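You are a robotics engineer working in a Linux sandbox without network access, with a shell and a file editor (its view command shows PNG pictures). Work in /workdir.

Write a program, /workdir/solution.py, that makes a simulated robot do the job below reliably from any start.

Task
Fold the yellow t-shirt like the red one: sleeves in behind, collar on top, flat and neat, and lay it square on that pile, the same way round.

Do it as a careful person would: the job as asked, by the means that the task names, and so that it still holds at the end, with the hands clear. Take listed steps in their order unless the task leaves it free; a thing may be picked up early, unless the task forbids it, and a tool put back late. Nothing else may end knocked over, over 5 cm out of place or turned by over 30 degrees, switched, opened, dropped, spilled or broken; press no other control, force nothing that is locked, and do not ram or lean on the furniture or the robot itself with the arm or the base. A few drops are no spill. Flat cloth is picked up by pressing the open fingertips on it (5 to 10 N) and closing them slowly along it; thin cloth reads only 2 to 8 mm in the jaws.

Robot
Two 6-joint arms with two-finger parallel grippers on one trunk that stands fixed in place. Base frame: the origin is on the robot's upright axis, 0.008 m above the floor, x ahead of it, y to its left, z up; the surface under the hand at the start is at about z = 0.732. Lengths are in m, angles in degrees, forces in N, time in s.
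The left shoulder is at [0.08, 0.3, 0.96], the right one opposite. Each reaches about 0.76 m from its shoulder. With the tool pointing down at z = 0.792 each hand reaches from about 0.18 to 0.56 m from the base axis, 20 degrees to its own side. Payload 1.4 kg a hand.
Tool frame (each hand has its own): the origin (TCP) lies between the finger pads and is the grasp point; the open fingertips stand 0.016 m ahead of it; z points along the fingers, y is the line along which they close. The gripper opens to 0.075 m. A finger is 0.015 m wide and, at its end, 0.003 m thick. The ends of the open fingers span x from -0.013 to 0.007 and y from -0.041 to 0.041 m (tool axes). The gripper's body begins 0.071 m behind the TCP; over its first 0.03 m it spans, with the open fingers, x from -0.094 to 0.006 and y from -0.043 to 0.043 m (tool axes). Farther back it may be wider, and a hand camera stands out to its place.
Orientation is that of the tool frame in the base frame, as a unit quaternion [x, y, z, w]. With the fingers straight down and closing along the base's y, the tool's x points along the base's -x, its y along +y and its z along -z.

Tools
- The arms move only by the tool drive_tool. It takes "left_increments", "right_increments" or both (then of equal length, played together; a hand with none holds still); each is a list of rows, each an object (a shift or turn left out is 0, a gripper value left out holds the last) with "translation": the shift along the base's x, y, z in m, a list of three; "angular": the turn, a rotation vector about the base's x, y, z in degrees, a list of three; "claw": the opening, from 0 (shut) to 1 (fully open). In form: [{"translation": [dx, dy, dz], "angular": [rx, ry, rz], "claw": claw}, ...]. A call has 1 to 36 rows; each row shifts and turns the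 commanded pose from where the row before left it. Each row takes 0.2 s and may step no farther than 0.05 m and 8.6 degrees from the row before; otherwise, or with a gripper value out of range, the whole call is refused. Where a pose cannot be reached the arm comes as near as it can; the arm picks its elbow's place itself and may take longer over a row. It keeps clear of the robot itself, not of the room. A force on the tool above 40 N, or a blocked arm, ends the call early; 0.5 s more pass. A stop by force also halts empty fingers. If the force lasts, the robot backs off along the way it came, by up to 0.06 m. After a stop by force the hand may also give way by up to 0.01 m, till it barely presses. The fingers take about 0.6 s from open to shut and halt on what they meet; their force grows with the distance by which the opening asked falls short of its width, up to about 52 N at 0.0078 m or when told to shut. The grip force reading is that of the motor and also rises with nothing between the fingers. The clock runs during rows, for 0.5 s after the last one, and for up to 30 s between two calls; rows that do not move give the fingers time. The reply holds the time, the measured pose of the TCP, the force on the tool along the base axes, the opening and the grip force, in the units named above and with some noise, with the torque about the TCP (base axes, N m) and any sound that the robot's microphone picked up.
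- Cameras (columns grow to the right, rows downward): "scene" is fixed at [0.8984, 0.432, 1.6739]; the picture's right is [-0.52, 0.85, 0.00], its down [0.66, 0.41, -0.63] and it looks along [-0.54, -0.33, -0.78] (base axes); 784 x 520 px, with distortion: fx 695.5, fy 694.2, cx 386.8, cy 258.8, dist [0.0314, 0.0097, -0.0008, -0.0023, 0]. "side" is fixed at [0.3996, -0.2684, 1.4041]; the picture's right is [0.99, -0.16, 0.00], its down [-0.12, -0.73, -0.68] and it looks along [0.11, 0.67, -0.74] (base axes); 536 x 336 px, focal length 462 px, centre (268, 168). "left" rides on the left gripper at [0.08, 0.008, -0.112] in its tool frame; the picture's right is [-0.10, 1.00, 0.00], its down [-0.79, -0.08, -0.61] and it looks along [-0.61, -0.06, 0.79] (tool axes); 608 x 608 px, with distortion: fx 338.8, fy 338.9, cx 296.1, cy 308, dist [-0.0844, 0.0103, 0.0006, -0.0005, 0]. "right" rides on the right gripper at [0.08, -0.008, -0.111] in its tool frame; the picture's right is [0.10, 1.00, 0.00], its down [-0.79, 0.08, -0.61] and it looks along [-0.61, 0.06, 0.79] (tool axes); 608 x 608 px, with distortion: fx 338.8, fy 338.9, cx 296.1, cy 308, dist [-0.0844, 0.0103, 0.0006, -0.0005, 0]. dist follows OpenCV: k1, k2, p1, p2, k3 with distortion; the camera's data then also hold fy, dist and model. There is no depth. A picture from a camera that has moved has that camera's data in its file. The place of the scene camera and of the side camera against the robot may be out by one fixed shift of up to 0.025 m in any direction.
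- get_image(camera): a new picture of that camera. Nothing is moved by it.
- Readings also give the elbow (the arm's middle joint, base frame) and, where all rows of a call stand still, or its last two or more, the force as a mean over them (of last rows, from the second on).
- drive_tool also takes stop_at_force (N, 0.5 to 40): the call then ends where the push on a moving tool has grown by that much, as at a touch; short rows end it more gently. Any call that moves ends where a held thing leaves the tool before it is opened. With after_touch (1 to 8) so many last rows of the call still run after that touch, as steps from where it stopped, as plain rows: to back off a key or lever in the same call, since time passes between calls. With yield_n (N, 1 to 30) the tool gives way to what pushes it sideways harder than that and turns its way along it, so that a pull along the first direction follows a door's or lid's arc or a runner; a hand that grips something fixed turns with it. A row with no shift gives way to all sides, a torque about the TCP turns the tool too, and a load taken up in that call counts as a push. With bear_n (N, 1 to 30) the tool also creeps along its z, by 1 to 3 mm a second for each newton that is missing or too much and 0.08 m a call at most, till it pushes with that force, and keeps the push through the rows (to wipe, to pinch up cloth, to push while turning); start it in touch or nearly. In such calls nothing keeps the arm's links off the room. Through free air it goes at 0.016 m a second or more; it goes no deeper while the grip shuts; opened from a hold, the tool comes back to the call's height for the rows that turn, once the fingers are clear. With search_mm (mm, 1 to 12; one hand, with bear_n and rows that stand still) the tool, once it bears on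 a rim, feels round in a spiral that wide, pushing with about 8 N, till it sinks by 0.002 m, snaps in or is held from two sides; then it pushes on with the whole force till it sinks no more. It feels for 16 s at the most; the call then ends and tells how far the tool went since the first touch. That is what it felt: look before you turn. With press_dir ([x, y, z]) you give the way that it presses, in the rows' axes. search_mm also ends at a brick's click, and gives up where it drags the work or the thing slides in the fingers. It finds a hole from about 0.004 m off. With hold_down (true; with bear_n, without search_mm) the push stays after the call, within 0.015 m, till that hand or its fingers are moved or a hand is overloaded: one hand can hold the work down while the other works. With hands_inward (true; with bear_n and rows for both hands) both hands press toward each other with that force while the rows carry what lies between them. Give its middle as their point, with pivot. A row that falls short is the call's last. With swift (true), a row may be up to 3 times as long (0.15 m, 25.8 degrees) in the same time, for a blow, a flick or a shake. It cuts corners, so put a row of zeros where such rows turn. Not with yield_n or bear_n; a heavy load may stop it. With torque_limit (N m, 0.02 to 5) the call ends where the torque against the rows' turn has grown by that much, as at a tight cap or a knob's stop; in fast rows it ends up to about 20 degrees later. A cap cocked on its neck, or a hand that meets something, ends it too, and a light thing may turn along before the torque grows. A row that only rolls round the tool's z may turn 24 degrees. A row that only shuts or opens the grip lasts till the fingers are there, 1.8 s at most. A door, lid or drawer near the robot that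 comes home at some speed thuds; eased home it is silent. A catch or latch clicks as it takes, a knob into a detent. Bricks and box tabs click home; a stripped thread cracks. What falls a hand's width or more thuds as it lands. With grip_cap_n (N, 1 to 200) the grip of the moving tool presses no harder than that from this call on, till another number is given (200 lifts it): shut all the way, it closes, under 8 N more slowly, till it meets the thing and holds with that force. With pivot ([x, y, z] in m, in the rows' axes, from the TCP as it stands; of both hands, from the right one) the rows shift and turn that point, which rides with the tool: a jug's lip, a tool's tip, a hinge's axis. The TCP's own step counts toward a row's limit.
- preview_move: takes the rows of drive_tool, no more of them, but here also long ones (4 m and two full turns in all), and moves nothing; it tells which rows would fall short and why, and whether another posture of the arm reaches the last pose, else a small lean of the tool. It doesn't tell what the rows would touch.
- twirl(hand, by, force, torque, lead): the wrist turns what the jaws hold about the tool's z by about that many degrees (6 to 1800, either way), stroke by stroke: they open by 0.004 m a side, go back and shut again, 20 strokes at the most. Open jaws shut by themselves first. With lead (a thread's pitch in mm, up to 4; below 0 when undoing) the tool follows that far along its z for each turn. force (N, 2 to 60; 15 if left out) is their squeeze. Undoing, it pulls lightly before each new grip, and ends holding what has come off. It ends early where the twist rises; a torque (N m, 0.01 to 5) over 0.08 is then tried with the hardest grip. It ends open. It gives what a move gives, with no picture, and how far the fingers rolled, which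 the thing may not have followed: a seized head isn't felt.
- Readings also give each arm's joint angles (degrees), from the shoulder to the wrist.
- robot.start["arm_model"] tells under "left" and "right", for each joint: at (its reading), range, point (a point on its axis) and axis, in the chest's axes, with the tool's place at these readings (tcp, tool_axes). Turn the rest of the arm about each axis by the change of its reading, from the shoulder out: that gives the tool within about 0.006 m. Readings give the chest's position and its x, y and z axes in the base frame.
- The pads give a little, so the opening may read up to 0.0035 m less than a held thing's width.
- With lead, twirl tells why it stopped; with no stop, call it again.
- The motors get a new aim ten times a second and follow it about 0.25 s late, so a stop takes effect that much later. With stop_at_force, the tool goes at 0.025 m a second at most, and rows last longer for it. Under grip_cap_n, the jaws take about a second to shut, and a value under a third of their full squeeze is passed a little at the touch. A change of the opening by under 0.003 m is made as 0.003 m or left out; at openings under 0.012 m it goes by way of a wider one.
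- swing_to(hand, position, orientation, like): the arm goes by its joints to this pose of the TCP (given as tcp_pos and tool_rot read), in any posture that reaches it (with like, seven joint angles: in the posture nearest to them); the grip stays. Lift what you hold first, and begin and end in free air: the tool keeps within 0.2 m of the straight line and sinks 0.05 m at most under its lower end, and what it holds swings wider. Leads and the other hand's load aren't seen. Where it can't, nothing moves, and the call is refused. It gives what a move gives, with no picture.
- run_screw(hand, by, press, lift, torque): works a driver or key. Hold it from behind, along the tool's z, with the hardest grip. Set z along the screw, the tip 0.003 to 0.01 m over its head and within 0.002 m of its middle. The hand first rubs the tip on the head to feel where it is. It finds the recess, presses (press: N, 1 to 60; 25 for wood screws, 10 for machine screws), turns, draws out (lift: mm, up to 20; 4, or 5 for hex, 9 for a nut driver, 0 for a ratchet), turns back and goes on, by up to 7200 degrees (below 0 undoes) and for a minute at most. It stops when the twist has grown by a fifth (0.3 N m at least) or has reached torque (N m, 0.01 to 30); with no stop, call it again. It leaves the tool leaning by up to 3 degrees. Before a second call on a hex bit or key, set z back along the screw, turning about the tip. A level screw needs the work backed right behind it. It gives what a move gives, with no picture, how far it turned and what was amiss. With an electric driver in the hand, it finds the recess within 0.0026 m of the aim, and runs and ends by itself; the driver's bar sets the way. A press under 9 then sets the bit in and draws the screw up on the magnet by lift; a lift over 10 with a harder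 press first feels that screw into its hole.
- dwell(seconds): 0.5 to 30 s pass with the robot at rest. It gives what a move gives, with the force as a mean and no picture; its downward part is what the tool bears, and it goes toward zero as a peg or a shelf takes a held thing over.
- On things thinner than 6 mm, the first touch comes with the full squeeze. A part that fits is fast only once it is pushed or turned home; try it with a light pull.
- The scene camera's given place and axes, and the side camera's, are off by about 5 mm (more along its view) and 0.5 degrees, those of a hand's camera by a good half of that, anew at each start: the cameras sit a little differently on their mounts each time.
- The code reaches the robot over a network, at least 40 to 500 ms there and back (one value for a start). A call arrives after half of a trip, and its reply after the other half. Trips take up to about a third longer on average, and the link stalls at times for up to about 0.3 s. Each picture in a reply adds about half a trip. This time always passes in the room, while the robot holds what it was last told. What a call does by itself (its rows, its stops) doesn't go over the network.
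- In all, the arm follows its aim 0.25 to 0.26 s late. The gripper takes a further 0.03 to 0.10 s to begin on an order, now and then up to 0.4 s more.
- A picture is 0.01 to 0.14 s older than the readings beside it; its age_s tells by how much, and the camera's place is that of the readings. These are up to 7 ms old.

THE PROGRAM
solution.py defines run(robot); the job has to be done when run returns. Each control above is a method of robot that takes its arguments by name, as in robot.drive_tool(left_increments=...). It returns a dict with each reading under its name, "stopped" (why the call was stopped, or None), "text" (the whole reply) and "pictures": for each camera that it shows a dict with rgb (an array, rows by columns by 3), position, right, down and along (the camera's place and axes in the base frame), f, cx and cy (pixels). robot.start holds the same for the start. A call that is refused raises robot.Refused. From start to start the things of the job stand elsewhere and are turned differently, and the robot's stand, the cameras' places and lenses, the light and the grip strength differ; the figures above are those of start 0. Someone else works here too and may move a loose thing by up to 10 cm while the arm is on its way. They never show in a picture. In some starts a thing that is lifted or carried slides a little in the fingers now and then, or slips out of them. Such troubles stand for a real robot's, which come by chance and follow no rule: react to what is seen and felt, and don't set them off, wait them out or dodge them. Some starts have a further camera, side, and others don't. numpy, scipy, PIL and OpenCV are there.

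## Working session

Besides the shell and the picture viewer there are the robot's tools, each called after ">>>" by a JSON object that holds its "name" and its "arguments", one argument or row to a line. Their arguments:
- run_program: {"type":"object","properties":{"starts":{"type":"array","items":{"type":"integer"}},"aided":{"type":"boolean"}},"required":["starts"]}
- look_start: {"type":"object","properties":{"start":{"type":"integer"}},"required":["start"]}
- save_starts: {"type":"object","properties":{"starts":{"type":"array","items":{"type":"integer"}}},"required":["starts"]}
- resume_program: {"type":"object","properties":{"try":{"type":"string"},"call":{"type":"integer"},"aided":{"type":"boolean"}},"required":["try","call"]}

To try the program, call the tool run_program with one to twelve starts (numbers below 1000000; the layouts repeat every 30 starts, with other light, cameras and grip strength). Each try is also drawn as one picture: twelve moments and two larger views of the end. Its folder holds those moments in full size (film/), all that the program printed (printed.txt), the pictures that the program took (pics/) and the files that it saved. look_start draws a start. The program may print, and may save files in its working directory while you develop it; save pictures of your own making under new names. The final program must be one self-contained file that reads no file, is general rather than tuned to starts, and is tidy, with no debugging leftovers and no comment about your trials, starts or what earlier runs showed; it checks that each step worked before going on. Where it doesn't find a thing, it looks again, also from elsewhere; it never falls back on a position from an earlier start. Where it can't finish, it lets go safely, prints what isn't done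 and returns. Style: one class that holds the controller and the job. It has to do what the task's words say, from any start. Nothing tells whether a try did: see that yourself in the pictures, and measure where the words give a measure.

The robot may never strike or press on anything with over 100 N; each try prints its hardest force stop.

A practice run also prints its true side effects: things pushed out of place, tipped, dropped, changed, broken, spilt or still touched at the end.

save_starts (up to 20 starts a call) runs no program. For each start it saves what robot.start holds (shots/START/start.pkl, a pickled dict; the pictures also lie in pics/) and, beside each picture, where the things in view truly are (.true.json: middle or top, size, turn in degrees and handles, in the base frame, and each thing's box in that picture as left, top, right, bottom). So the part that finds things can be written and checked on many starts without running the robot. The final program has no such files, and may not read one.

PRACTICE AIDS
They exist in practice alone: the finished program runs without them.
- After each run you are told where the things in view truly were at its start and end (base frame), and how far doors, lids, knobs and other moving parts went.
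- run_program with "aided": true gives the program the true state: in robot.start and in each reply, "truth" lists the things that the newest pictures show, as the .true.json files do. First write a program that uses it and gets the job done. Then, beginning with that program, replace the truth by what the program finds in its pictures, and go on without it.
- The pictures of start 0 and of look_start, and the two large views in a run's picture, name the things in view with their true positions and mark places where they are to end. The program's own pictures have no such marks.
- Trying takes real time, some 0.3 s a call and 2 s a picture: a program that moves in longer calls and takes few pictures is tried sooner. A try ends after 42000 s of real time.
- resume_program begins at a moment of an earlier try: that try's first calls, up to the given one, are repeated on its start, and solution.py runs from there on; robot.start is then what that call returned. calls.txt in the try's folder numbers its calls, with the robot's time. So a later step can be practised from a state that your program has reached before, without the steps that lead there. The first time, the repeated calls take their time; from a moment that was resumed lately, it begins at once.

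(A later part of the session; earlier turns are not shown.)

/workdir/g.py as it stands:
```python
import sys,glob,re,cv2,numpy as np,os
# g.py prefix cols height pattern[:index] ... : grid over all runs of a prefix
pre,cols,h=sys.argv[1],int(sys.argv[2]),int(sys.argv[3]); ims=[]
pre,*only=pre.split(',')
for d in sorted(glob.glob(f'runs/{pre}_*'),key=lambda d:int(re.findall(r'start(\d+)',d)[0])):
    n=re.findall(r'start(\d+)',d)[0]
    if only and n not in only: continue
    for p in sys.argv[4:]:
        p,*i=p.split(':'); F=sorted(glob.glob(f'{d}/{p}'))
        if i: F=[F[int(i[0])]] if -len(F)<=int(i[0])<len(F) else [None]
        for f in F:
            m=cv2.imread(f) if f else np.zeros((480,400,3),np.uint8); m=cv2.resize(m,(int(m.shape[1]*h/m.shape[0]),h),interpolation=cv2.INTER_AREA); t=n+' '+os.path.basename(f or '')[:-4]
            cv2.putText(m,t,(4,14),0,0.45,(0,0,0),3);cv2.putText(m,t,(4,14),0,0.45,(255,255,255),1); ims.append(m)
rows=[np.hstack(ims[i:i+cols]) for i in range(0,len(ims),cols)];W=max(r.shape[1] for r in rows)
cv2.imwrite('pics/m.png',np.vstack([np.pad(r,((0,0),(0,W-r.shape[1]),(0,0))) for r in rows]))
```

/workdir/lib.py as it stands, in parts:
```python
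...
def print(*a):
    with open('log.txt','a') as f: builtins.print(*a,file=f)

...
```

```bash
cd /workdir && cat > s.py <<'E'
import sys,glob,re
for d in sorted(glob.glob(f'runs/{sys.argv[1]}_*'),key=lambda d:int(re.findall(r'start(\d+)',d)[0])):
    t=open(d+'/log.txt').read()
    w=['/'.join('%.1f'%(1000*float(x)) for x in re.findall(r' w ([\d.]+)',m)) for m in re.findall(r'\npinch[^\n]*((?:\n   [^\n]*)+)',t) if all(float(x)>8 for x in re.findall(r' w [\d.]+ ([\d.]+)',m))]
    print(d[14:],'w',*w,'top',*[x[2:].lstrip('0') for x in re.findall(r'TOP \w+ top ([\d.]+)',t)],*[x[:110] for x in re.findall(r'\w+ t=\S+ real=\d+ FAIL[^\n]*|plan None',t)],*[x for k in sys.argv[2:] for x in re.findall(k+r'[^\n]*',t)])
E
python3 s.py 012; python3 g.py 012 10 184 'T*hem*:0' 'T*sleeve*:0' 'T*sleeve*:1' 'T*half*:0' 'T*end*:0'
```

```text
16 w 0.0 1.5 0.0 1.1 2.2/2.2 4.4 top 8 28 26 35 41 92
46 w 0.0 1.3 1.1 1.8/2.6 2.0 top 9 24 24 36 44 88
76 w 2.2 6.1 top 25 29 27 27 40 74
106 w 0.0 2.0 0.0 2.4/1.4 1.7 top 8 34 34 34 45 79
136 w 0.0 1.7 0.0 1.0 2.6/3.6 6.2 top 9 22 22 31 36 82
166 w 2.0 2.2 2.8/2.5 3.1 top 44 43 39 101
196 w 1.5 0.0 1.9 4.2/2.7 4.2 top 8 21 20 34 38 87
226 w 0.0 1.4 2.4 3.1 top 8 33 33 34 41 82
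256 w 0.0 1.9 0.0 1.1/0.0 top 7 28 28 28 28 100 pinch t=164.5 real=554 FAIL stopped in row 16 (right hand): the held thing left the tool; the commanded pose i
286 w 0.0 0.0 1.9/1.5 2.5 top 8 10 10 10 35 85 carry t=239.4 real=1073 FAIL None['row 2 (row 2: joint 4 at its end (1 is at the shoulder); short by 0.027 m a
316 w 0.0 2.0 1.2 2.3/2.6 6.7 top 8 29 28 33 41 92
346 w 1.6 0.0 0.0 1.9/2.7 5.4 top 8 23 23 23 47 74
```

View /workdir/pics/m.png

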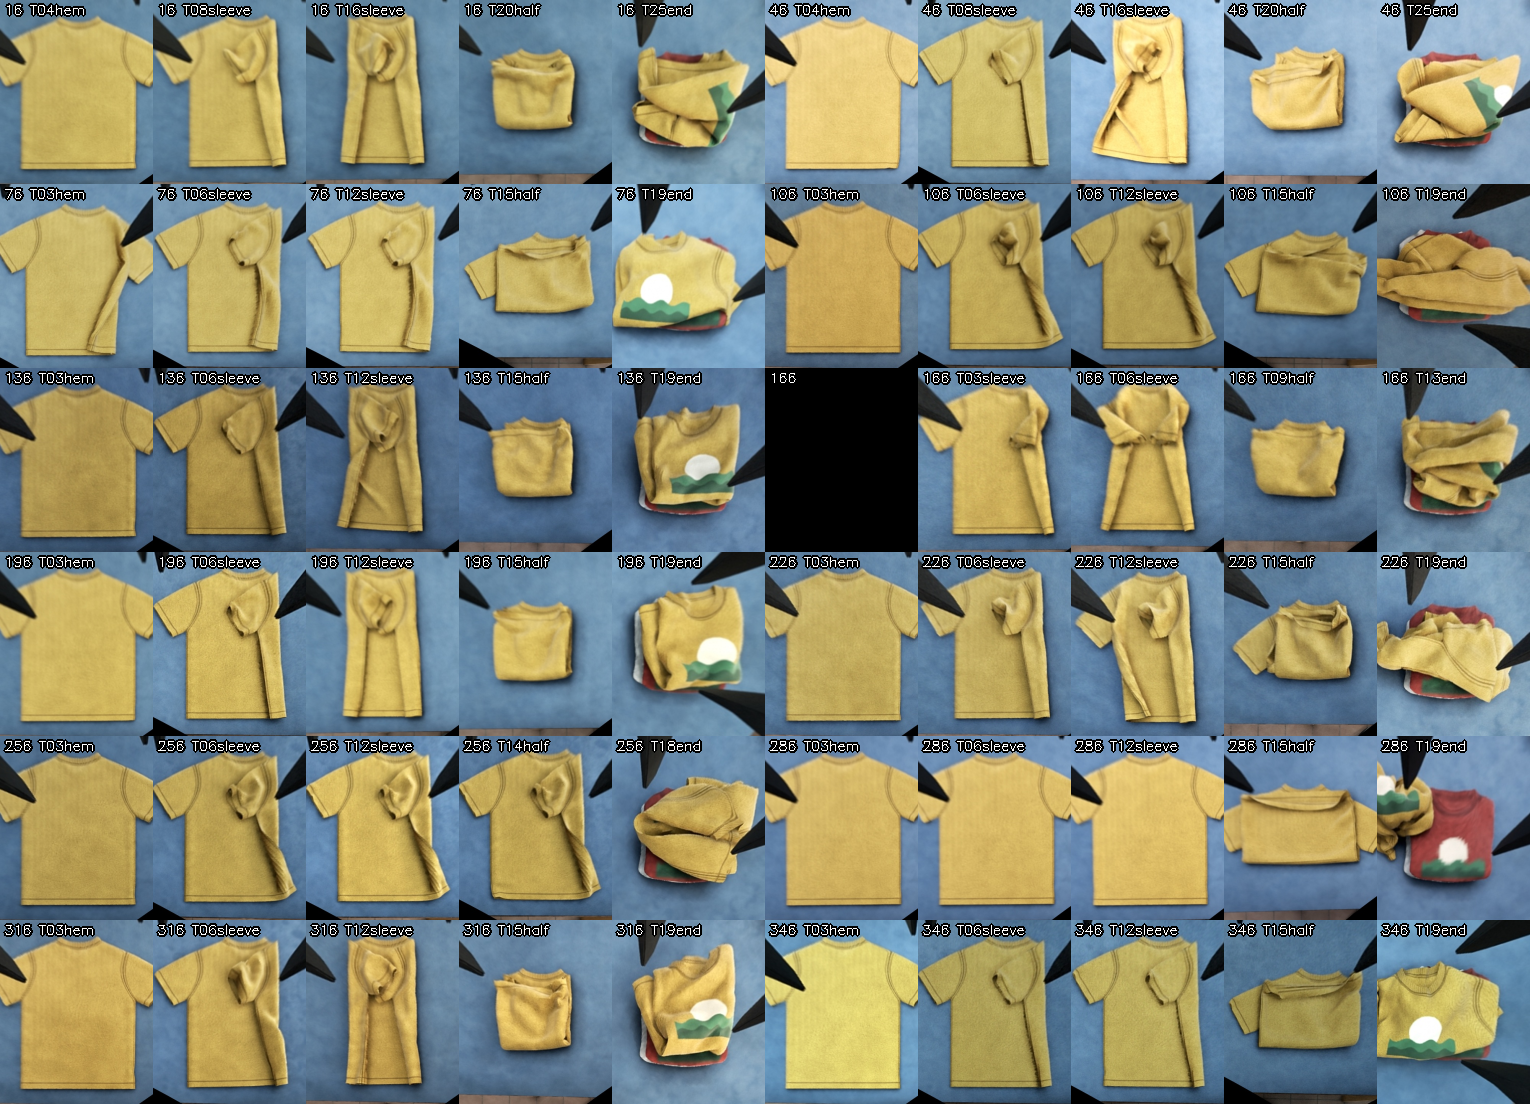

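```bash
cd /workdir && python3 g.py 012,16,136,196,316 5 290 'T*half*' '*hang_scene*' '*hang_left*' '*laid_right*' 'T*end*'; grep -A1 "^pinch" runs/012_start{16,46}/log.txt | grep -v -- "^--" | grep err | cut -c1-150 | head -24
```

```text
runs/012_start16/log.txt-    r [ 0.2687 -0.1401  0.0311] err [ 0.8  0.3 -0.9] [ 0.1 -0.5 -0.1] F [-0.3, 0.1, 0.8] w 0.0308 0.1 q [ 33  21 128  30  90 
runs/012_start16/log.txt-    r [ 0.2675 -0.1409  0.0016] err [ 0.4 -0.3  1.6] [ 0.1 -0.4 -0.2] F [-1.0, -1.4, 5.4] w 0.0308 0.1 q [ 33  26 130  23  89
runs/012_start16/log.txt-    r [ 0.2703 -0.1268  0.0159] err [ 2.2 -1.6 -2.1] [-0.3 -0.3  0.1] F [-0.8, 0.9, -1.8] w 0.0 42.0 q [ 35  25 126  28  90  
runs/012_start16/log.txt-    r [ 0.5231 -0.241   0.0357] err [ 0.2 -1.3 -0.1] [-0.1 -0.4 -0.1] F [-1.2, 0.3, 1.0] w 0.0326 0.2 q [ 8 38 99 16 94  8]
runs/012_start16/log.txt-    r [ 0.5227 -0.2403  0.0046] err [-0.1 -1.9  0.8] [-0.1 -0.5 -0.3] F [-0.1, -0.1, 2.1] w 0.0326 0.1 q [  9  42 101  11  94
runs/012_start16/log.txt-    r [ 0.5242 -0.2238  0.0163] err [ 0.6 -1.9 -5.5] [-0.2 -0.1 -0.2] F [0.6, -1.1, -1.7] w 0.0015 53.9 q [11 42 99 14 95 10]
runs/012_start16/log.txt-    l [0.288  0.158  0.0318] err [ 2.   3.2 -0.2] [ 1.2 -0.2  0.3] F [-0.2, 0.0, 1.1] w 0.0308 0.1 q [ 29  24 123  35  92  25
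runs/012_start16/log.txt-    l [0.2866 0.1547 0.003 ] err [2.6 3.1 3. ] [ 1.2 -0.1  0.4] F [0.0, 1.1, 4.6] w 0.0308 0.1 q [ 30  29 124  29  92  26]
runs/012_start16/log.txt-    l [0.2849 0.1396 0.0172] err [ 1.8  3.4 -0.8] [1.3 0.2 0.3] F [-1.1, 1.0, -1.4] w 0.0 41.7 q [ 32  28 121  33  91  28]
runs/012_start16/log.txt-    l [0.5529 0.2253 0.0381] err [2.6 2.5 1.6] [ 0.5 -0.1  1.1] F [-0.3, -0.1, 0.7] w 0.0326 0.0 q [10 42 94 15 95  4]
runs/012_start16/log.txt-    l [0.5488 0.2232 0.0061] err [1.1 2.8 1.6] [0.5 0.1 1.1] F [-0.9, 0.1, 1.4] w 0.0326 0.0 q [10 46 96 10 95  5]
runs/012_start16/log.txt-    l [0.547  0.2082 0.0165] err [ 0.5  4.3 -6. ] [1.  0.8 1.2] F [0.3, 0.6, -1.1] w 0.0011 53.9 q [12 45 94 13 96  7]
runs/012_start16/log.txt-    l [0.2542 0.1035 0.0352] err [ 1.5  2.2 -0.6] [-0.1 -0.8  0.8] F [0.1, 0.3, 0.7] w 0.0341 0.1 q [ 38  15 136  23  67 -76]
runs/012_start16/log.txt-    l [0.2549 0.1001 0.0077] err [3.6 0.9 3.9] [-0.4 -1.1  0.6] F [-1.7, 2.0, 6.4] w 0.0341 0.1 q [ 38  20 138  15  67 -75]
runs/012_start16/log.txt-    l [0.2678 0.0926 0.0206] err [ 1.   0.3 -1.2] [-0.5 -0.3  0.8] F [0.2, -0.1, -2.0] w 0.0022 54.6 q [ 38  20 133  21  66 -
runs/012_start16/log.txt-    r [ 0.4127 -0.1013  0.0316] err [ 0.  -0.4 -0.4] [-0.1 -0.6 -0.3] F [0.1, 0.1, 0.2] w 0.0491 0.1 q [27 46 84 48 90 29]
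runs/012_start16/log.txt-    r [ 0.4142 -0.1006  0.0063] err [ 1.6 -0.1  6.3] [ 0.2 -0.7 -0.3] F [-1.1, -1.1, 4.3] w 0.0491 0.0 q [27 49 85 44 89 29]
runs/012_start16/log.txt-    r [ 0.4152 -0.0798  0.0125] err [ 0.6 -3.7 -5.5] [-0.9 -0.1 -0.1] F [0.2, 0.0, -0.9] w 0.0044 44.8 q [29 52 79 49 90 31]
runs/012_start46/log.txt-    r [ 0.2552 -0.1438  0.0319] err [ 0.3 -2.3 -0.8] [-0.4 -0.1 -0.1] F [0.6, -0.3, 1.6] w 0.0312 0.1 q [ 32  23 127  33  87 
runs/012_start46/log.txt-    r [ 0.2548 -0.1408  0.0024] err [ 0.2 -1.7  1.6] [-0.4 -0.2 -0.1] F [-0.1, -0.4, 3.9] w 0.0312 0.0 q [ 32  29 128  27  87
runs/012_start46/log.txt-    r [ 0.2557 -0.1243  0.0186] err [ 0.  -0.7 -0.2] [-0.3  0.3 -0.2] F [0.4, -1.2, -0.3] w 0.0 41.4 q [ 35  28 124  32  86  
runs/012_start46/log.txt-    r [ 0.5251 -0.2409  0.0371] err [-0.1 -1.   1.3] [-0.1 -0.2 -0.5] F [-0.6, 0.9, 1.4] w 0.0326 0.1 q [ 8 39 99 16 94  8]
runs/012_start46/log.txt-    r [ 0.5245 -0.2403  0.0054] err [-0.8 -1.4  1.6] [-0.1 -0.1 -0.5] F [0.0, 0.7, 1.6] w 0.0326 0.0 q [  8  43 100  11  94  
runs/012_start46/log.txt-    r [ 0.5244 -0.2263  0.017 ] err [-1.7 -3.8 -4.8] [-0.5  0.6 -0.3] F [3.9, 0.4, -2.5] w 0.0013 54.3 q [10 42 98 15 96 10]
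```

View /workdir/pics/m.png

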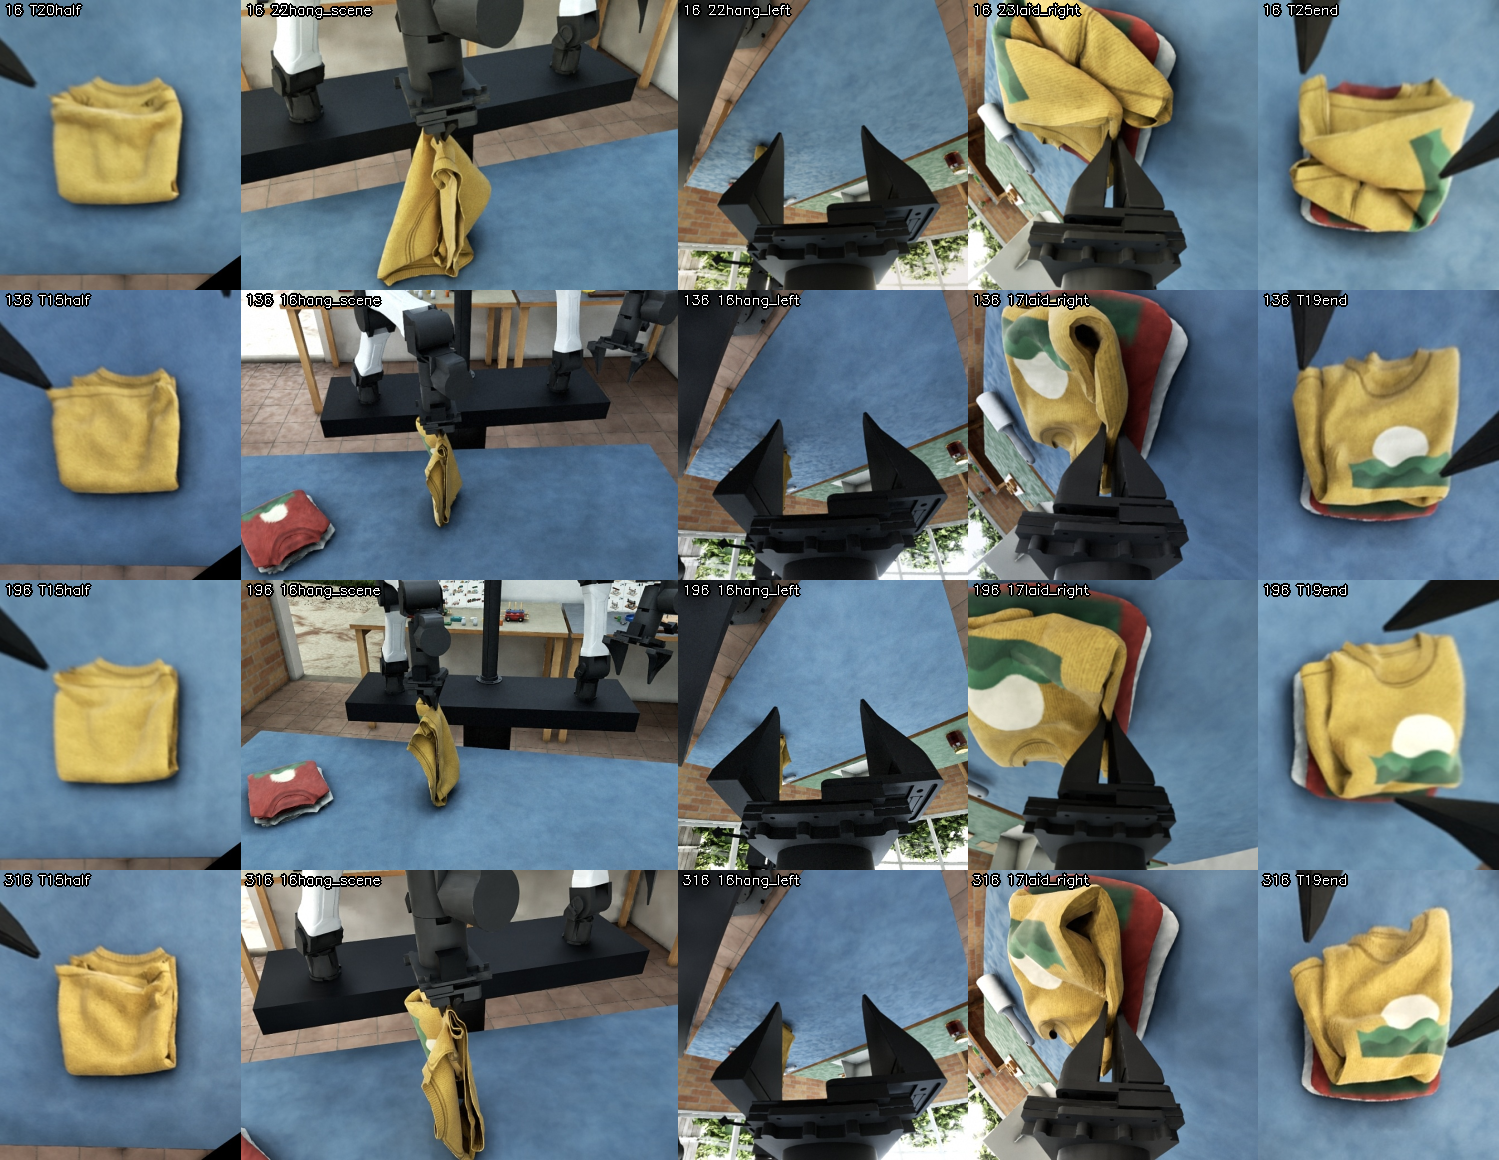

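```bash
cd /workdir && ls && cat mk.sh && wc -l src/*.py exp.py && cat src/a_head.py
```

```text
cal.py
cal2.py
cal3.py
cal4.py
cal5.py
cal6.py
ed.py
exp.py
fin.py
free1.pkl
free10.pkl
free14.pkl
free44.pkl
free9.pkl
g.py
kin.py
lib.py
mk.sh
mont.py
off.py
ortho.py
pics
runs
s.py
shots
solution.py
src
start0
t1.py
t2.py
t3.py
t4.py
t5.py
t6.py
tab.py
cd /workdir; cat src/a_head.py $(ls src/b_*.py 2>/dev/null) src/dev.py exp.py > solution.py; python3 -c "import solution"; date
  411 src/a_head.py
   89 src/b_1vision.py
  102 src/b_2hands.py
  113 src/b_3job.py
   58 src/dev.py
   12 exp.py
  785 total
"""Folds a t-shirt that lies back up and lays it on a pile of folded ones."""
from types import SimpleNamespace as Record

import cv2
import numpy as np
from scipy.ndimage import map_coordinates
from scipy.optimize import minimize
from scipy.spatial.transform import Rotation

UP = np.array([0.0, 0.0, 1.0])
SIDE = {"left": 1, "right": -1}
OTHER = {"left": "right", "right": "left"}

OPEN = 0.075                                        # widest opening of the jaws
TIP = np.array([-0.003, 0.0, 0.016])                # between the fingertips, tool frame
STIFFNESS = np.array([80.0, 80, 80, 10, 10, 10])    # of the joints, N m / rad
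STICTION = np.radians([0.13, 0.38, 0.38, 0.2, 0.25, 0.25])
TRUNK_EDGE = np.array([0.095, 0.0, -0.065])         # its upper front edge, from an arm's first joint
HAND_BALLS = np.array([[0.085, 0, -0.135, 0.032], [-0.045, 0.02, -0.105, 0.04], [-0.045, -0.02, -0.105, 0.04],
                       [0, 0, -0.147, 0.06], [0, 0, -0.04, 0.032]])     # from the fingertips, with radius
# What is fitted for each arm: joint zeros, sags, shift of the arm, shift and turn of its camera.
FIT_SPREAD = [0.01] * 3 + [0.05, 0.03, 0.035] + [0.002] * 3 + [0.03] * 3 + [0.003, 0.003, 0.006] + [0.005] * 3

PILE_RIM = 0.035                                    # height of the top shirt's outline
CELL = 0.002                                        # of the top-down map
MAP_X, MAP_Y = np.meshgrid(np.arange(0.9, 0.08, -CELL), np.arange(0.7, -0.8, -CELL), indexing="ij")


def heading(degrees):
    return np.array([np.cos(np.radians(degrees)), np.sin(np.radians(degrees)), 0.0])


def bearing(vector):
    return np.degrees(np.arctan2(vector[1], vector[0]))


def wrap(degrees):
    return (degrees + 180) % 360 - 180


def attitude(yaw, pitch=0.0, roll=0.0):
    """Fingers down, hand facing yaw; they lean ahead by pitch and to its left by roll."""
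    return Rotation.from_euler("ZXY", [yaw, roll, -pitch], degrees=True).as_matrix() * [-1, 1, -1]


def turn(rotvec):
    return cv2.Rodrigues(np.asarray(rotvec, float))[0]


def turn_between(start, end):
    return Rotation.from_matrix(end @ start.T).as_rotvec()


def pose(tip, axes, width, press=0.0, rows=1):
    """A waypoint: true fingertip place, tool axes, opening, downward push in N, fewest rows."""
    return Record(tip=np.array(tip, float), axes=axes, width=width, press=press, rows=rows)


def frame(origin, yaw):
    """A level frame: u runs along yaw (hem to collar), v to the left of it."""
    return Record(origin=np.array(origin, float), yaw=yaw, axes=np.array([heading(yaw), heading(yaw + 90), UP]))


def spot(within, u, v, z=0.0):
    return within.origin + np.array([u, v, z]) @ within.axes


def local(within, points):
    return ((points - within.origin) @ within.axes[:2].T).T


class ShirtFolder:
    def __init__(self, robot):
        self.robot = robot
        self.reading = robot.start
        self.table = 0.74
        self.arms = {hand: self.build_arm(hand) for hand in SIDE}
        for hand in SIDE:
            self.resync(hand)

    # ------------------------------------------------------------------ kinematics

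    def build_arm(self, hand):
        model = self.robot.start["arm_model"][hand]
        chest = np.array(self.robot.start["chest position"])
        used = [i for i, axis in enumerate(model["axis"]) if np.linalg.norm(axis) > 0.5]
        axis = np.array(model["axis"])[used]
        axes = Rotation.from_matrix(np.array(model["tool_axes"]).T).as_matrix()
        return Record(used=used, at=np.radians(model["at"])[used], range=np.radians(model["range"])[used],
                      point=np.array(model["point"])[used] + chest,
                      axis=axis / np.linalg.norm(axis, axis=1)[:, None],
                      tip=np.array(model["tcp"]) + chest + axes @ TIP, axes=axes,
                      fit=np.zeros(18), way=np.zeros(6), width=OPEN)

    def joints(self, hand):
        return np.radians(self.reading[hand + "_joint angles"])[self.arms[hand].used]

    def forward(self, hand, q):
        """Fingertip, tool axes, Jacobian at the fingertip and the joints' places."""
        arm = self.arms[hand]
        rot, shift, points, axes = np.eye(3), np.zeros(3), np.zeros((6, 3)), np.zeros((6, 3))
        for i in range(6):
            points[i], axes[i] = rot @ arm.point[i] + shift, rot @ arm.axis[i]
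            rot = rot @ turn(arm.axis[i] * (q[i] - arm.at[i]))
            shift = points[i] - rot @ arm.point[i]
        tip = rot @ arm.tip + shift
        return tip, rot @ arm.axes, np.vstack([np.cross(axes, tip - points).T, axes.T]), points

    def inverse(self, hand, tip, axes, q=None):
        """True joint angles for a true pose, and whether they reach it."""
        arm = self.arms[hand]
        tip = tip - arm.fit[9:12]
        if q is None:
            swing = np.radians(bearing(tip - arm.point[0])) * arm.axis[0, 2]
            q = np.r_[swing, np.radians([35, 90, 40, 90, 0])]
        weight = np.array([1, 1, 1, 0.2, 0.2, 0.2])
        for _ in range(25):
            at, at_axes, jacobian, _ = self.forward(hand, q)
            error = np.r_[tip - at, turn_between(at_axes, axes)] * weight
            if np.linalg.norm(error) < 2e-4:
                return q, True
            jacobian = jacobian * weight[:, None]
            step = np.linalg.solve(jacobian.T @ jacobian + 1e-4 * np.eye(6), jacobian.T @ error)
            q = np.clip(q + step * min(1, 0.5 / np.abs(step).max()), *arm.range.T)
        return q, False

    def error_terms(self, hand, q):
        """Maps six zero errors and three sags under gravity to the joints' errors."""
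        tip, _, jacobian, points = self.forward(hand, q)
        masses = np.array([1.0, 0.6, 0.4, 0.4, 0.6])
        centres = np.vstack([points[2:], (tip + points[5]) / 2])
        terms = np.eye(6, 9)
        for j in (1, 2, 3):
            lever = masses[j - 1:] @ (centres[j - 1:] - points[j])
            terms[j, 5 + j] = np.cross(lever, -9.8 * UP) @ jacobian[3:, j]
        return terms

    def joint_error(self, hand, q):
        return self.error_terms(hand, q) @ self.arms[hand].fit[:9]

    def twist_terms(self, hand, q, point):
        """Maps the joints' errors and a shift of the arm to the shift and turn of a point on the tool."""
        _, _, jacobian, points = self.forward(hand, q)
        by_joint = np.vstack([np.cross(jacobian[3:].T, point - points).T, jacobian[3:]])
        return np.c_[by_joint @ self.error_terms(hand, q), np.eye(6, 3)]

    def true_pose(self, hand):
        axes = Rotation.from_quat(self.reading[hand + "_tool_rot"]).as_matrix()
        tip = self.reading[hand + "_tcp_pos"] + axes @ TIP
        twist = self.twist_terms(hand, self.joints(hand), tip) @ self.arms[hand].fit[:12]
        return pose(tip + twist[:3], turn(twist[3:]) @ axes, self.arms[hand].width)

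    def comfortable(self, hand, tip, axes):
        """Whether a pose is reached well inside the joints' ranges and clear of the trunk."""
        arm = self.arms[hand]
        if np.linalg.norm(tip - 0.18 * axes[:, 2] - arm.point[0]) > 0.57:
            return False
        q, reached = self.inverse(hand, tip, axes)
        q = q - self.joint_error(hand, q)
        low, high = arm.range.T + np.radians([[5, 5, 22, 5, 12, 4], [-5, -5, -12, -4, -12, -4]])
        if not reached or np.any(q < low) or np.any(q > high):
            return False
        tip, axes = self.forward(hand, q)[:2]
        beyond = np.maximum(tip + HAND_BALLS[:, :3] @ axes.T - arm.point[0] - TRUNK_EDGE, 0)
        return bool(np.all(np.hypot(beyond[:, 0], beyond[:, 2]) > HAND_BALLS[:, 3]))

    # ---------------------------------------------------------------------- motion

    def resync(self, hand):
        """Takes the measured pose as the commanded one, as the robot does after a stop."""
        arm = self.arms[hand]
        arm.command = (np.array(self.reading[hand + "_tcp_pos"]),
                       Rotation.from_quat(self.reading[hand + "_tool_rot"]).as_matrix())
        arm.goal = self.true_pose(hand)
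        arm.q = self.joints(hand) + self.joint_error(hand, self.joints(hand))
        arm.way = np.zeros(6)

    def row_to(self, hand, goal):
        """One row toward a true pose, allowing for joint errors, friction and the push asked."""
        arm = self.arms[hand]
        q, _ = self.inverse(hand, goal.tip, goal.axes, arm.q)
        arm.way = np.clip(arm.way + (q - arm.q) / np.radians(0.4), -1, 1)
        tip, axes, jacobian, _ = self.forward(hand, q)
        aim = q - self.joint_error(hand, q) + STICTION * arm.way - goal.press * jacobian[2] / STIFFNESS
        aim_tip, aim_axes = self.forward(hand, aim)[:2]
        axes = aim_axes @ axes.T @ goal.axes
        tcp = goal.tip - arm.fit[9:12] + aim_tip - tip - axes @ TIP
        shift, spin = tcp - arm.command[0], turn_between(arm.command[1], axes)
        shift *= min(1, 0.0495 / (np.linalg.norm(shift) + 1e-9))
        spin *= min(1, np.radians(8.5) / (np.linalg.norm(spin) + 1e-9))
        row = {"translation": shift.tolist(), "angular": np.degrees(spin).tolist()}
        if goal.width != arm.width:
            row["claw"] = float(np.clip(goal.width / OPEN, 0, 1))
        arm.command = (arm.command[0] + shift, turn(spin) @ arm.command[1])
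        arm.q, arm.goal, arm.width = q, goal, goal.width
        return row

    def move(self, paths, step=0.035):
        """Plays lists of waypoints, one for each hand named; False if it ended early."""
        rows = {hand: [] for hand in paths}
        for ends in zip(*paths.values()):
            starts = [self.arms[hand].goal for hand in paths]
            spins = [turn_between(a.axes, b.axes) for a, b in zip(starts, ends)]
            count = int(np.ceil(max(max(np.linalg.norm(b.tip - a.tip) / step, np.degrees(np.linalg.norm(s)) / 7.5,
                                        b.rows) for a, b, s in zip(starts, ends, spins))))
            for hand, a, b, spin in zip(paths, starts, ends, spins):
                for t in np.linspace(0, 1, count + 1)[1:]:
                    rows[hand].append(self.row_to(hand, pose(
                        a.tip + t * (b.tip - a.tip), turn(t * spin) @ a.axes,
                        a.width + t * (b.width - a.width), a.press + t * (b.press - a.press))))
        for first in range(0, max(map(len, rows.values())), 36):
            self.reading = self.robot.drive_tool(
                **{hand + "_increments": part[first:first + 36] for hand, part in rows.items()})
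            if self.reading["stopped"] or "out of reach" in self.reading["text"]:
                for hand in paths:
                    self.resync(hand)
                return False
        return True

    def travel(self, goals):
        """Takes hands to poses through free air, their joints turning evenly."""
        paths = {}
        for hand, goal in goals.items():
            arm = self.arms[hand]
            paths[hand] = []
            for q in np.linspace(arm.q, self.inverse(hand, goal.tip, goal.axes)[0], 5)[1:-1]:
                tip, axes = self.forward(hand, q)[:2]
                tip = tip + arm.fit[9:12]
                tip[2] = max(tip[2], min(arm.goal.tip[2], goal.tip[2]))
                paths[hand].append(pose(tip, axes, goal.width))
            paths[hand].append(goal)
        return self.move(paths, step=0.045)

    def rest(self):
        self.reading = self.robot.dwell(seconds=0.5)

    def step_aside(self, hand):
        return self.travel({hand: pose([0.27, 0.35 * SIDE[hand], 1.01], attitude(-45 * SIDE[hand], 18), OPEN)})

    def touch_table(self, hand, place):
        """Feels for the bare table at a place; lists the touch, if there was one, for adjust."""
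        arm = self.arms[hand]
        above = pose(place + 0.1 * UP, attitude(bearing(place - arm.point[0])), 0)
        self.travel({hand: above})
        self.move({hand: [pose(place + 0.02 * UP, above.axes, 0)]})
        self.reading = self.robot.drive_tool(
            **{hand + "_increments": [{"translation": [0, 0, -0.003]}] * 20}, stop_at_force=7)
        self.resync(hand)
        terms = self.twist_terms(hand, self.joints(hand), arm.goal.tip)[2]
        touched = self.reading["stopped"] and abs(arm.goal.tip[2] - self.table) < 0.012
        felt = [(hand, arm.goal.tip[2] - terms @ arm.fit[:12], terms)] if touched else []
        self.move({hand: [above]})
        return felt

    # --------------------------------------------------------------------- cameras

    def picture(self, hand):
        """A picture of a hand's camera, with what is needed to correct its pose."""
        shot = self.robot.get_image(camera=hand)["pictures"][hand]
        place = np.array(shot["position"], float)
        axes = Rotation.from_matrix(np.array([shot["right"], shot["down"], shot["along"]]).T).as_matrix()
        terms = np.c_[self.twist_terms(hand, self.joints(hand), place), np.kron(np.eye(2), axes)]
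        return Record(hand=hand, shot=shot, rgb=np.asarray(shot["rgb"]), place=place, axes=axes, terms=terms)

    def camera_pose(self, view):
        twist = view.terms @ self.arms[view.hand].fit
        return view.place + twist[:3], turn(twist[3:]) @ view.axes

    def project(self, view, points):
        place, axes = self.camera_pose(view)
        seen = ((points - place) @ axes).astype(np.float32)
        depth = np.maximum(seen[..., 2], 1e-3)
        x, y = np.clip(seen[..., 0] / depth, -1.6, 1.6), np.clip(seen[..., 1] / depth, -1.6, 1.6)
        shot = view.shot
        k1, k2, p1, p2, k3 = map(float, shot.get("dist", np.zeros(5)))
        r2 = x * x + y * y
        gain = 1 + r2 * (k1 + r2 * (k2 + r2 * k3))
        return ((x * gain + 2 * p1 * x * y + p2 * (r2 + 2 * x * x)) * shot["f"] + shot["cx"],
                (y * gain + p1 * (r2 + 2 * y * y) + 2 * p2 * x * y) * shot.get("fy", shot["f"]) + shot["cy"])

    def from_above(self, view, image, height):
        """An image of a view laid onto the map, as if all that it shows lay at that height."""
        columns, rows = self.project(view, np.stack([MAP_X, MAP_Y, np.full_like(MAP_X, height)], -1))
        return cv2.remap(image, columns.astype(np.float32), rows.astype(np.float32), cv2.INTER_LINEAR)

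    @staticmethod
    def colours(view):
        """Masks of the yellow shirt, the red shirt and the table top."""
        hue, saturation, value = cv2.split(cv2.cvtColor(cv2.GaussianBlur(view.rgb, (0, 0), 0.8), cv2.COLOR_RGB2HSV))
        return Record(yellow=(hue >= 15) & (hue <= 38) & (saturation > 70) & (value > 60),
                      red=((hue <= 8) | (hue >= 168)) & (saturation > 95) & (value > 55),
                      table=(hue >= 90) & (hue <= 120) & (saturation > 50) & (value > 70))

    # ----------------------------------------------------------------- calibration

    def table_grain(self, view):
        """The table's mottle in a view, from above, and where it is seen."""
        bare = cv2.erode(self.colours(view).table.astype(np.float32), np.ones((7, 7)))
        grey = np.log(cv2.GaussianBlur(view.rgb.astype(np.float32).sum(2), (0, 0), 0.8) + 10)
        grey, bare = cv2.split(self.from_above(view, cv2.merge([grey, bare]), self.table))
        near = np.hypot(MAP_X - view.place[0], MAP_Y - view.place[1]) < 2.3 * (view.place[2] - self.table)
        bare = cv2.erode(((bare > 0.99) & near).astype(np.float32), np.ones((5, 5)))
        fine, coarse = (cv2.GaussianBlur(grey * bare, (0, 0), s) / (cv2.GaussianBlur(bare, (0, 0), s) + 1e-6)
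                        for s in (1, 4))
        return np.clip(fine - coarse, -0.03, 0.03) * bare, cv2.blur(bare, (37, 37))

    @staticmethod
    def match_grain(first, second, search):
        """Rows of (row, column) in one map and (row, column) of the same mottle in the other."""
        half, found = 18, []
        padded = cv2.copyMakeBorder(second[0], *[search] * 4, cv2.BORDER_CONSTANT)
        shared = ((first[1] > 0.8) & (second[1] > 0.6))[half:-half:half, half:-half:half]
        for i, j in np.argwhere(shared) * half:
            size = 2 * half + 1
            score = cv2.matchTemplate(padded[i:i + size + 2 * search, j:j + size + 2 * search],
                                      first[0][i:i + size, j:j + size], cv2.TM_CCORR_NORMED)
            a, b = np.unravel_index(score.argmax(), score.shape)
            if score[a, b] > 0.55 and 0 < min(a, b) and max(a, b) < 2 * search:
                da, db = ((s[2] - s[0]) / (4 * s[1] - 2 * s[0] - 2 * s[2] + 1e-9)
                          for s in (score[a - 1:a + 2, b], score[a, b - 1:b + 2]))
                found.append((i + half, j + half, i + half + a + da - search, j + half + b + db - search))
        found = np.array(found).reshape(-1, 4)
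        if len(found) < 7:
            return found[:0]
        warp, agree = cv2.findHomography(found[:, :2], found[:, 2:], cv2.RANSAC, 1.0)
        if warp is None or agree.sum() < 7:
            return found[:0]
        found = found[agree[:, 0] > 0]
        return found[np.linspace(0, len(found) - 1, min(len(found), 24)).astype(int)]

    def match_views(self, views, search):
        """Pairs of sight lines, in their cameras' axes, that meet on the table."""
        grains = [self.table_grain(view) for view in views]
        indices, rays = [np.zeros((0, 2), int)], [np.zeros((0, 2, 3))]
        for i in range(len(views)):
            for j in range(i):
                found = self.match_grain(grains[i], grains[j], search)
                pair = []
                for k, cells in ((i, found[:, :2]), (j, found[:, 2:])):
                    place, axes = self.camera_pose(views[k])
                    pair.append((self.places(cells) - place) @ axes)
                indices.append(np.tile([i, j], (len(found), 1)))
                rays.append(np.stack(pair, 1))
        return np.vstack(indices), np.vstack(rays)

    def places(self, cells):
        """Places on the table of map cells given as rows of (row, column)."""
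        return np.c_[[MAP_X[0, 0], MAP_Y[0, 0]] - cells * CELL, np.full(len(cells), self.table)]

    def adjust(self, views, matches, touches=()):
        """Fits both arms' errors and the table's height to matched sight lines and touches."""
        indices, rays = matches
        spread = np.r_[FIT_SPREAD, FIT_SPREAD, 0.03]
        prior = np.r_[np.zeros(36), self.table]
        ahead = {}
        for hand, arm in self.arms.items():
            tip = arm.point[0] + [0.32, 0, -0.1]
            ahead[hand] = self.twist_terms(hand, self.inverse(hand, tip, attitude(0))[0], tip)[:3]

        def misfit(values):
            self.arms["left"].fit, self.arms["right"].fit, self.table = values[:18], values[18:36], values[36]
            places, axes = (np.array(part)[indices] for part in zip(*map(self.camera_pose, views)))
            sight = np.einsum("nkij,nkj->nki", axes, rays)
            height = places[..., 2:] - self.table
            hits = places[..., :2] - sight[..., :2] * height / sight[..., 2:]
            felt = [(z + terms @ self.arms[hand].fit[:12] - self.table) / 0.0001 for hand, z, terms in touches]
            tips_off = np.ravel([ahead[hand] @ arm.fit[:12] for hand, arm in self.arms.items()])
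            return np.r_[((hits[:, 0] - hits[:, 1]) / height.sum(1)).ravel() / 0.002,
                         felt, 8 * tips_off / 0.003, 8 * (values - prior) / spread]

        values = np.r_[self.arms["left"].fit, self.arms["right"].fit, self.table]
        for _ in range(8):
            rest = misfit(values)
            slope = np.array([(misfit(values + 1e-6 * unit) - rest) / 1e-6 for unit in np.eye(37)]).T
            weight = np.where(np.arange(len(rest)) < 2 * len(rays), 1 / np.sqrt(1 + rest ** 2), 1)
            values = values - np.linalg.solve(slope.T @ (slope * weight[:, None]), slope.T @ (weight * rest))
        return np.median(np.abs(misfit(values)[:2 * len(rays)])) if len(rays) else np.inf

    def look(self, x=0.28, y=0.21, z=1.06, yaw=-25, pitch=18, roll=0):
        """Pictures from both hands: the left one at this pose, the right one at its mirror image."""
        goals = {hand: pose([x, s * y, z], attitude(s * yaw, pitch, s * roll), OPEN) for hand, s in SIDE.items()}
        if not self.travel(goals):
            for hand, goal in goals.items():
                self.travel({hand: goal})
        self.rest()
        return [self.picture(hand) for hand in SIDE]

    def calibrate(self):
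        """Finds how far the arms' readings are off, from the table's mottle in several views."""
        views = []
        for where in ((0.30, 0.30, 0.99, -65, 5, 0), (0.36, 0.17, 0.93, -20, 0, 10), (0.42, 0.13, 0.98, -10, 20, 0),
                      (0.42, 0.28, 0.92, 0, 15, -20), (0.30, 0.30, 0.98, 60, 0, 0), (0.30, 0.17, 0.98, 35, 10, -15),
                      (0.25, 0.20, 1.02, -15, 8, 0), ()):
            views += self.look(*where)
        for search in (28, 6):
            matches = self.match_views(views, search)
            self.adjust(views, matches)
        bare = np.max([self.table_grain(view)[1] for view in views], 0) > 0.95
        bare = self.places(np.argwhere(cv2.erode(bare.astype(np.uint8), np.ones((5, 5)))))
        touches = []
        for hand, arm in self.arms.items():
            away = np.linalg.norm((bare - arm.point[0])[:, :2], axis=1)
            cost = np.abs(away - 0.38) + 0.1 * np.abs(bare[:, 1] - 0.2 * SIDE[hand]) + (bare[:, 0] < 0.29)
            touches += self.touch_table(hand, bare[cost.argmin()])
            self.step_aside(hand)
        quality = self.adjust(views, matches, touches)
        for hand, arm in self.arms.items():
            arm.goal = self.true_pose(hand)
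        self.note("cal", quality, self.table, [t[1] for t in touches])
        return views
```

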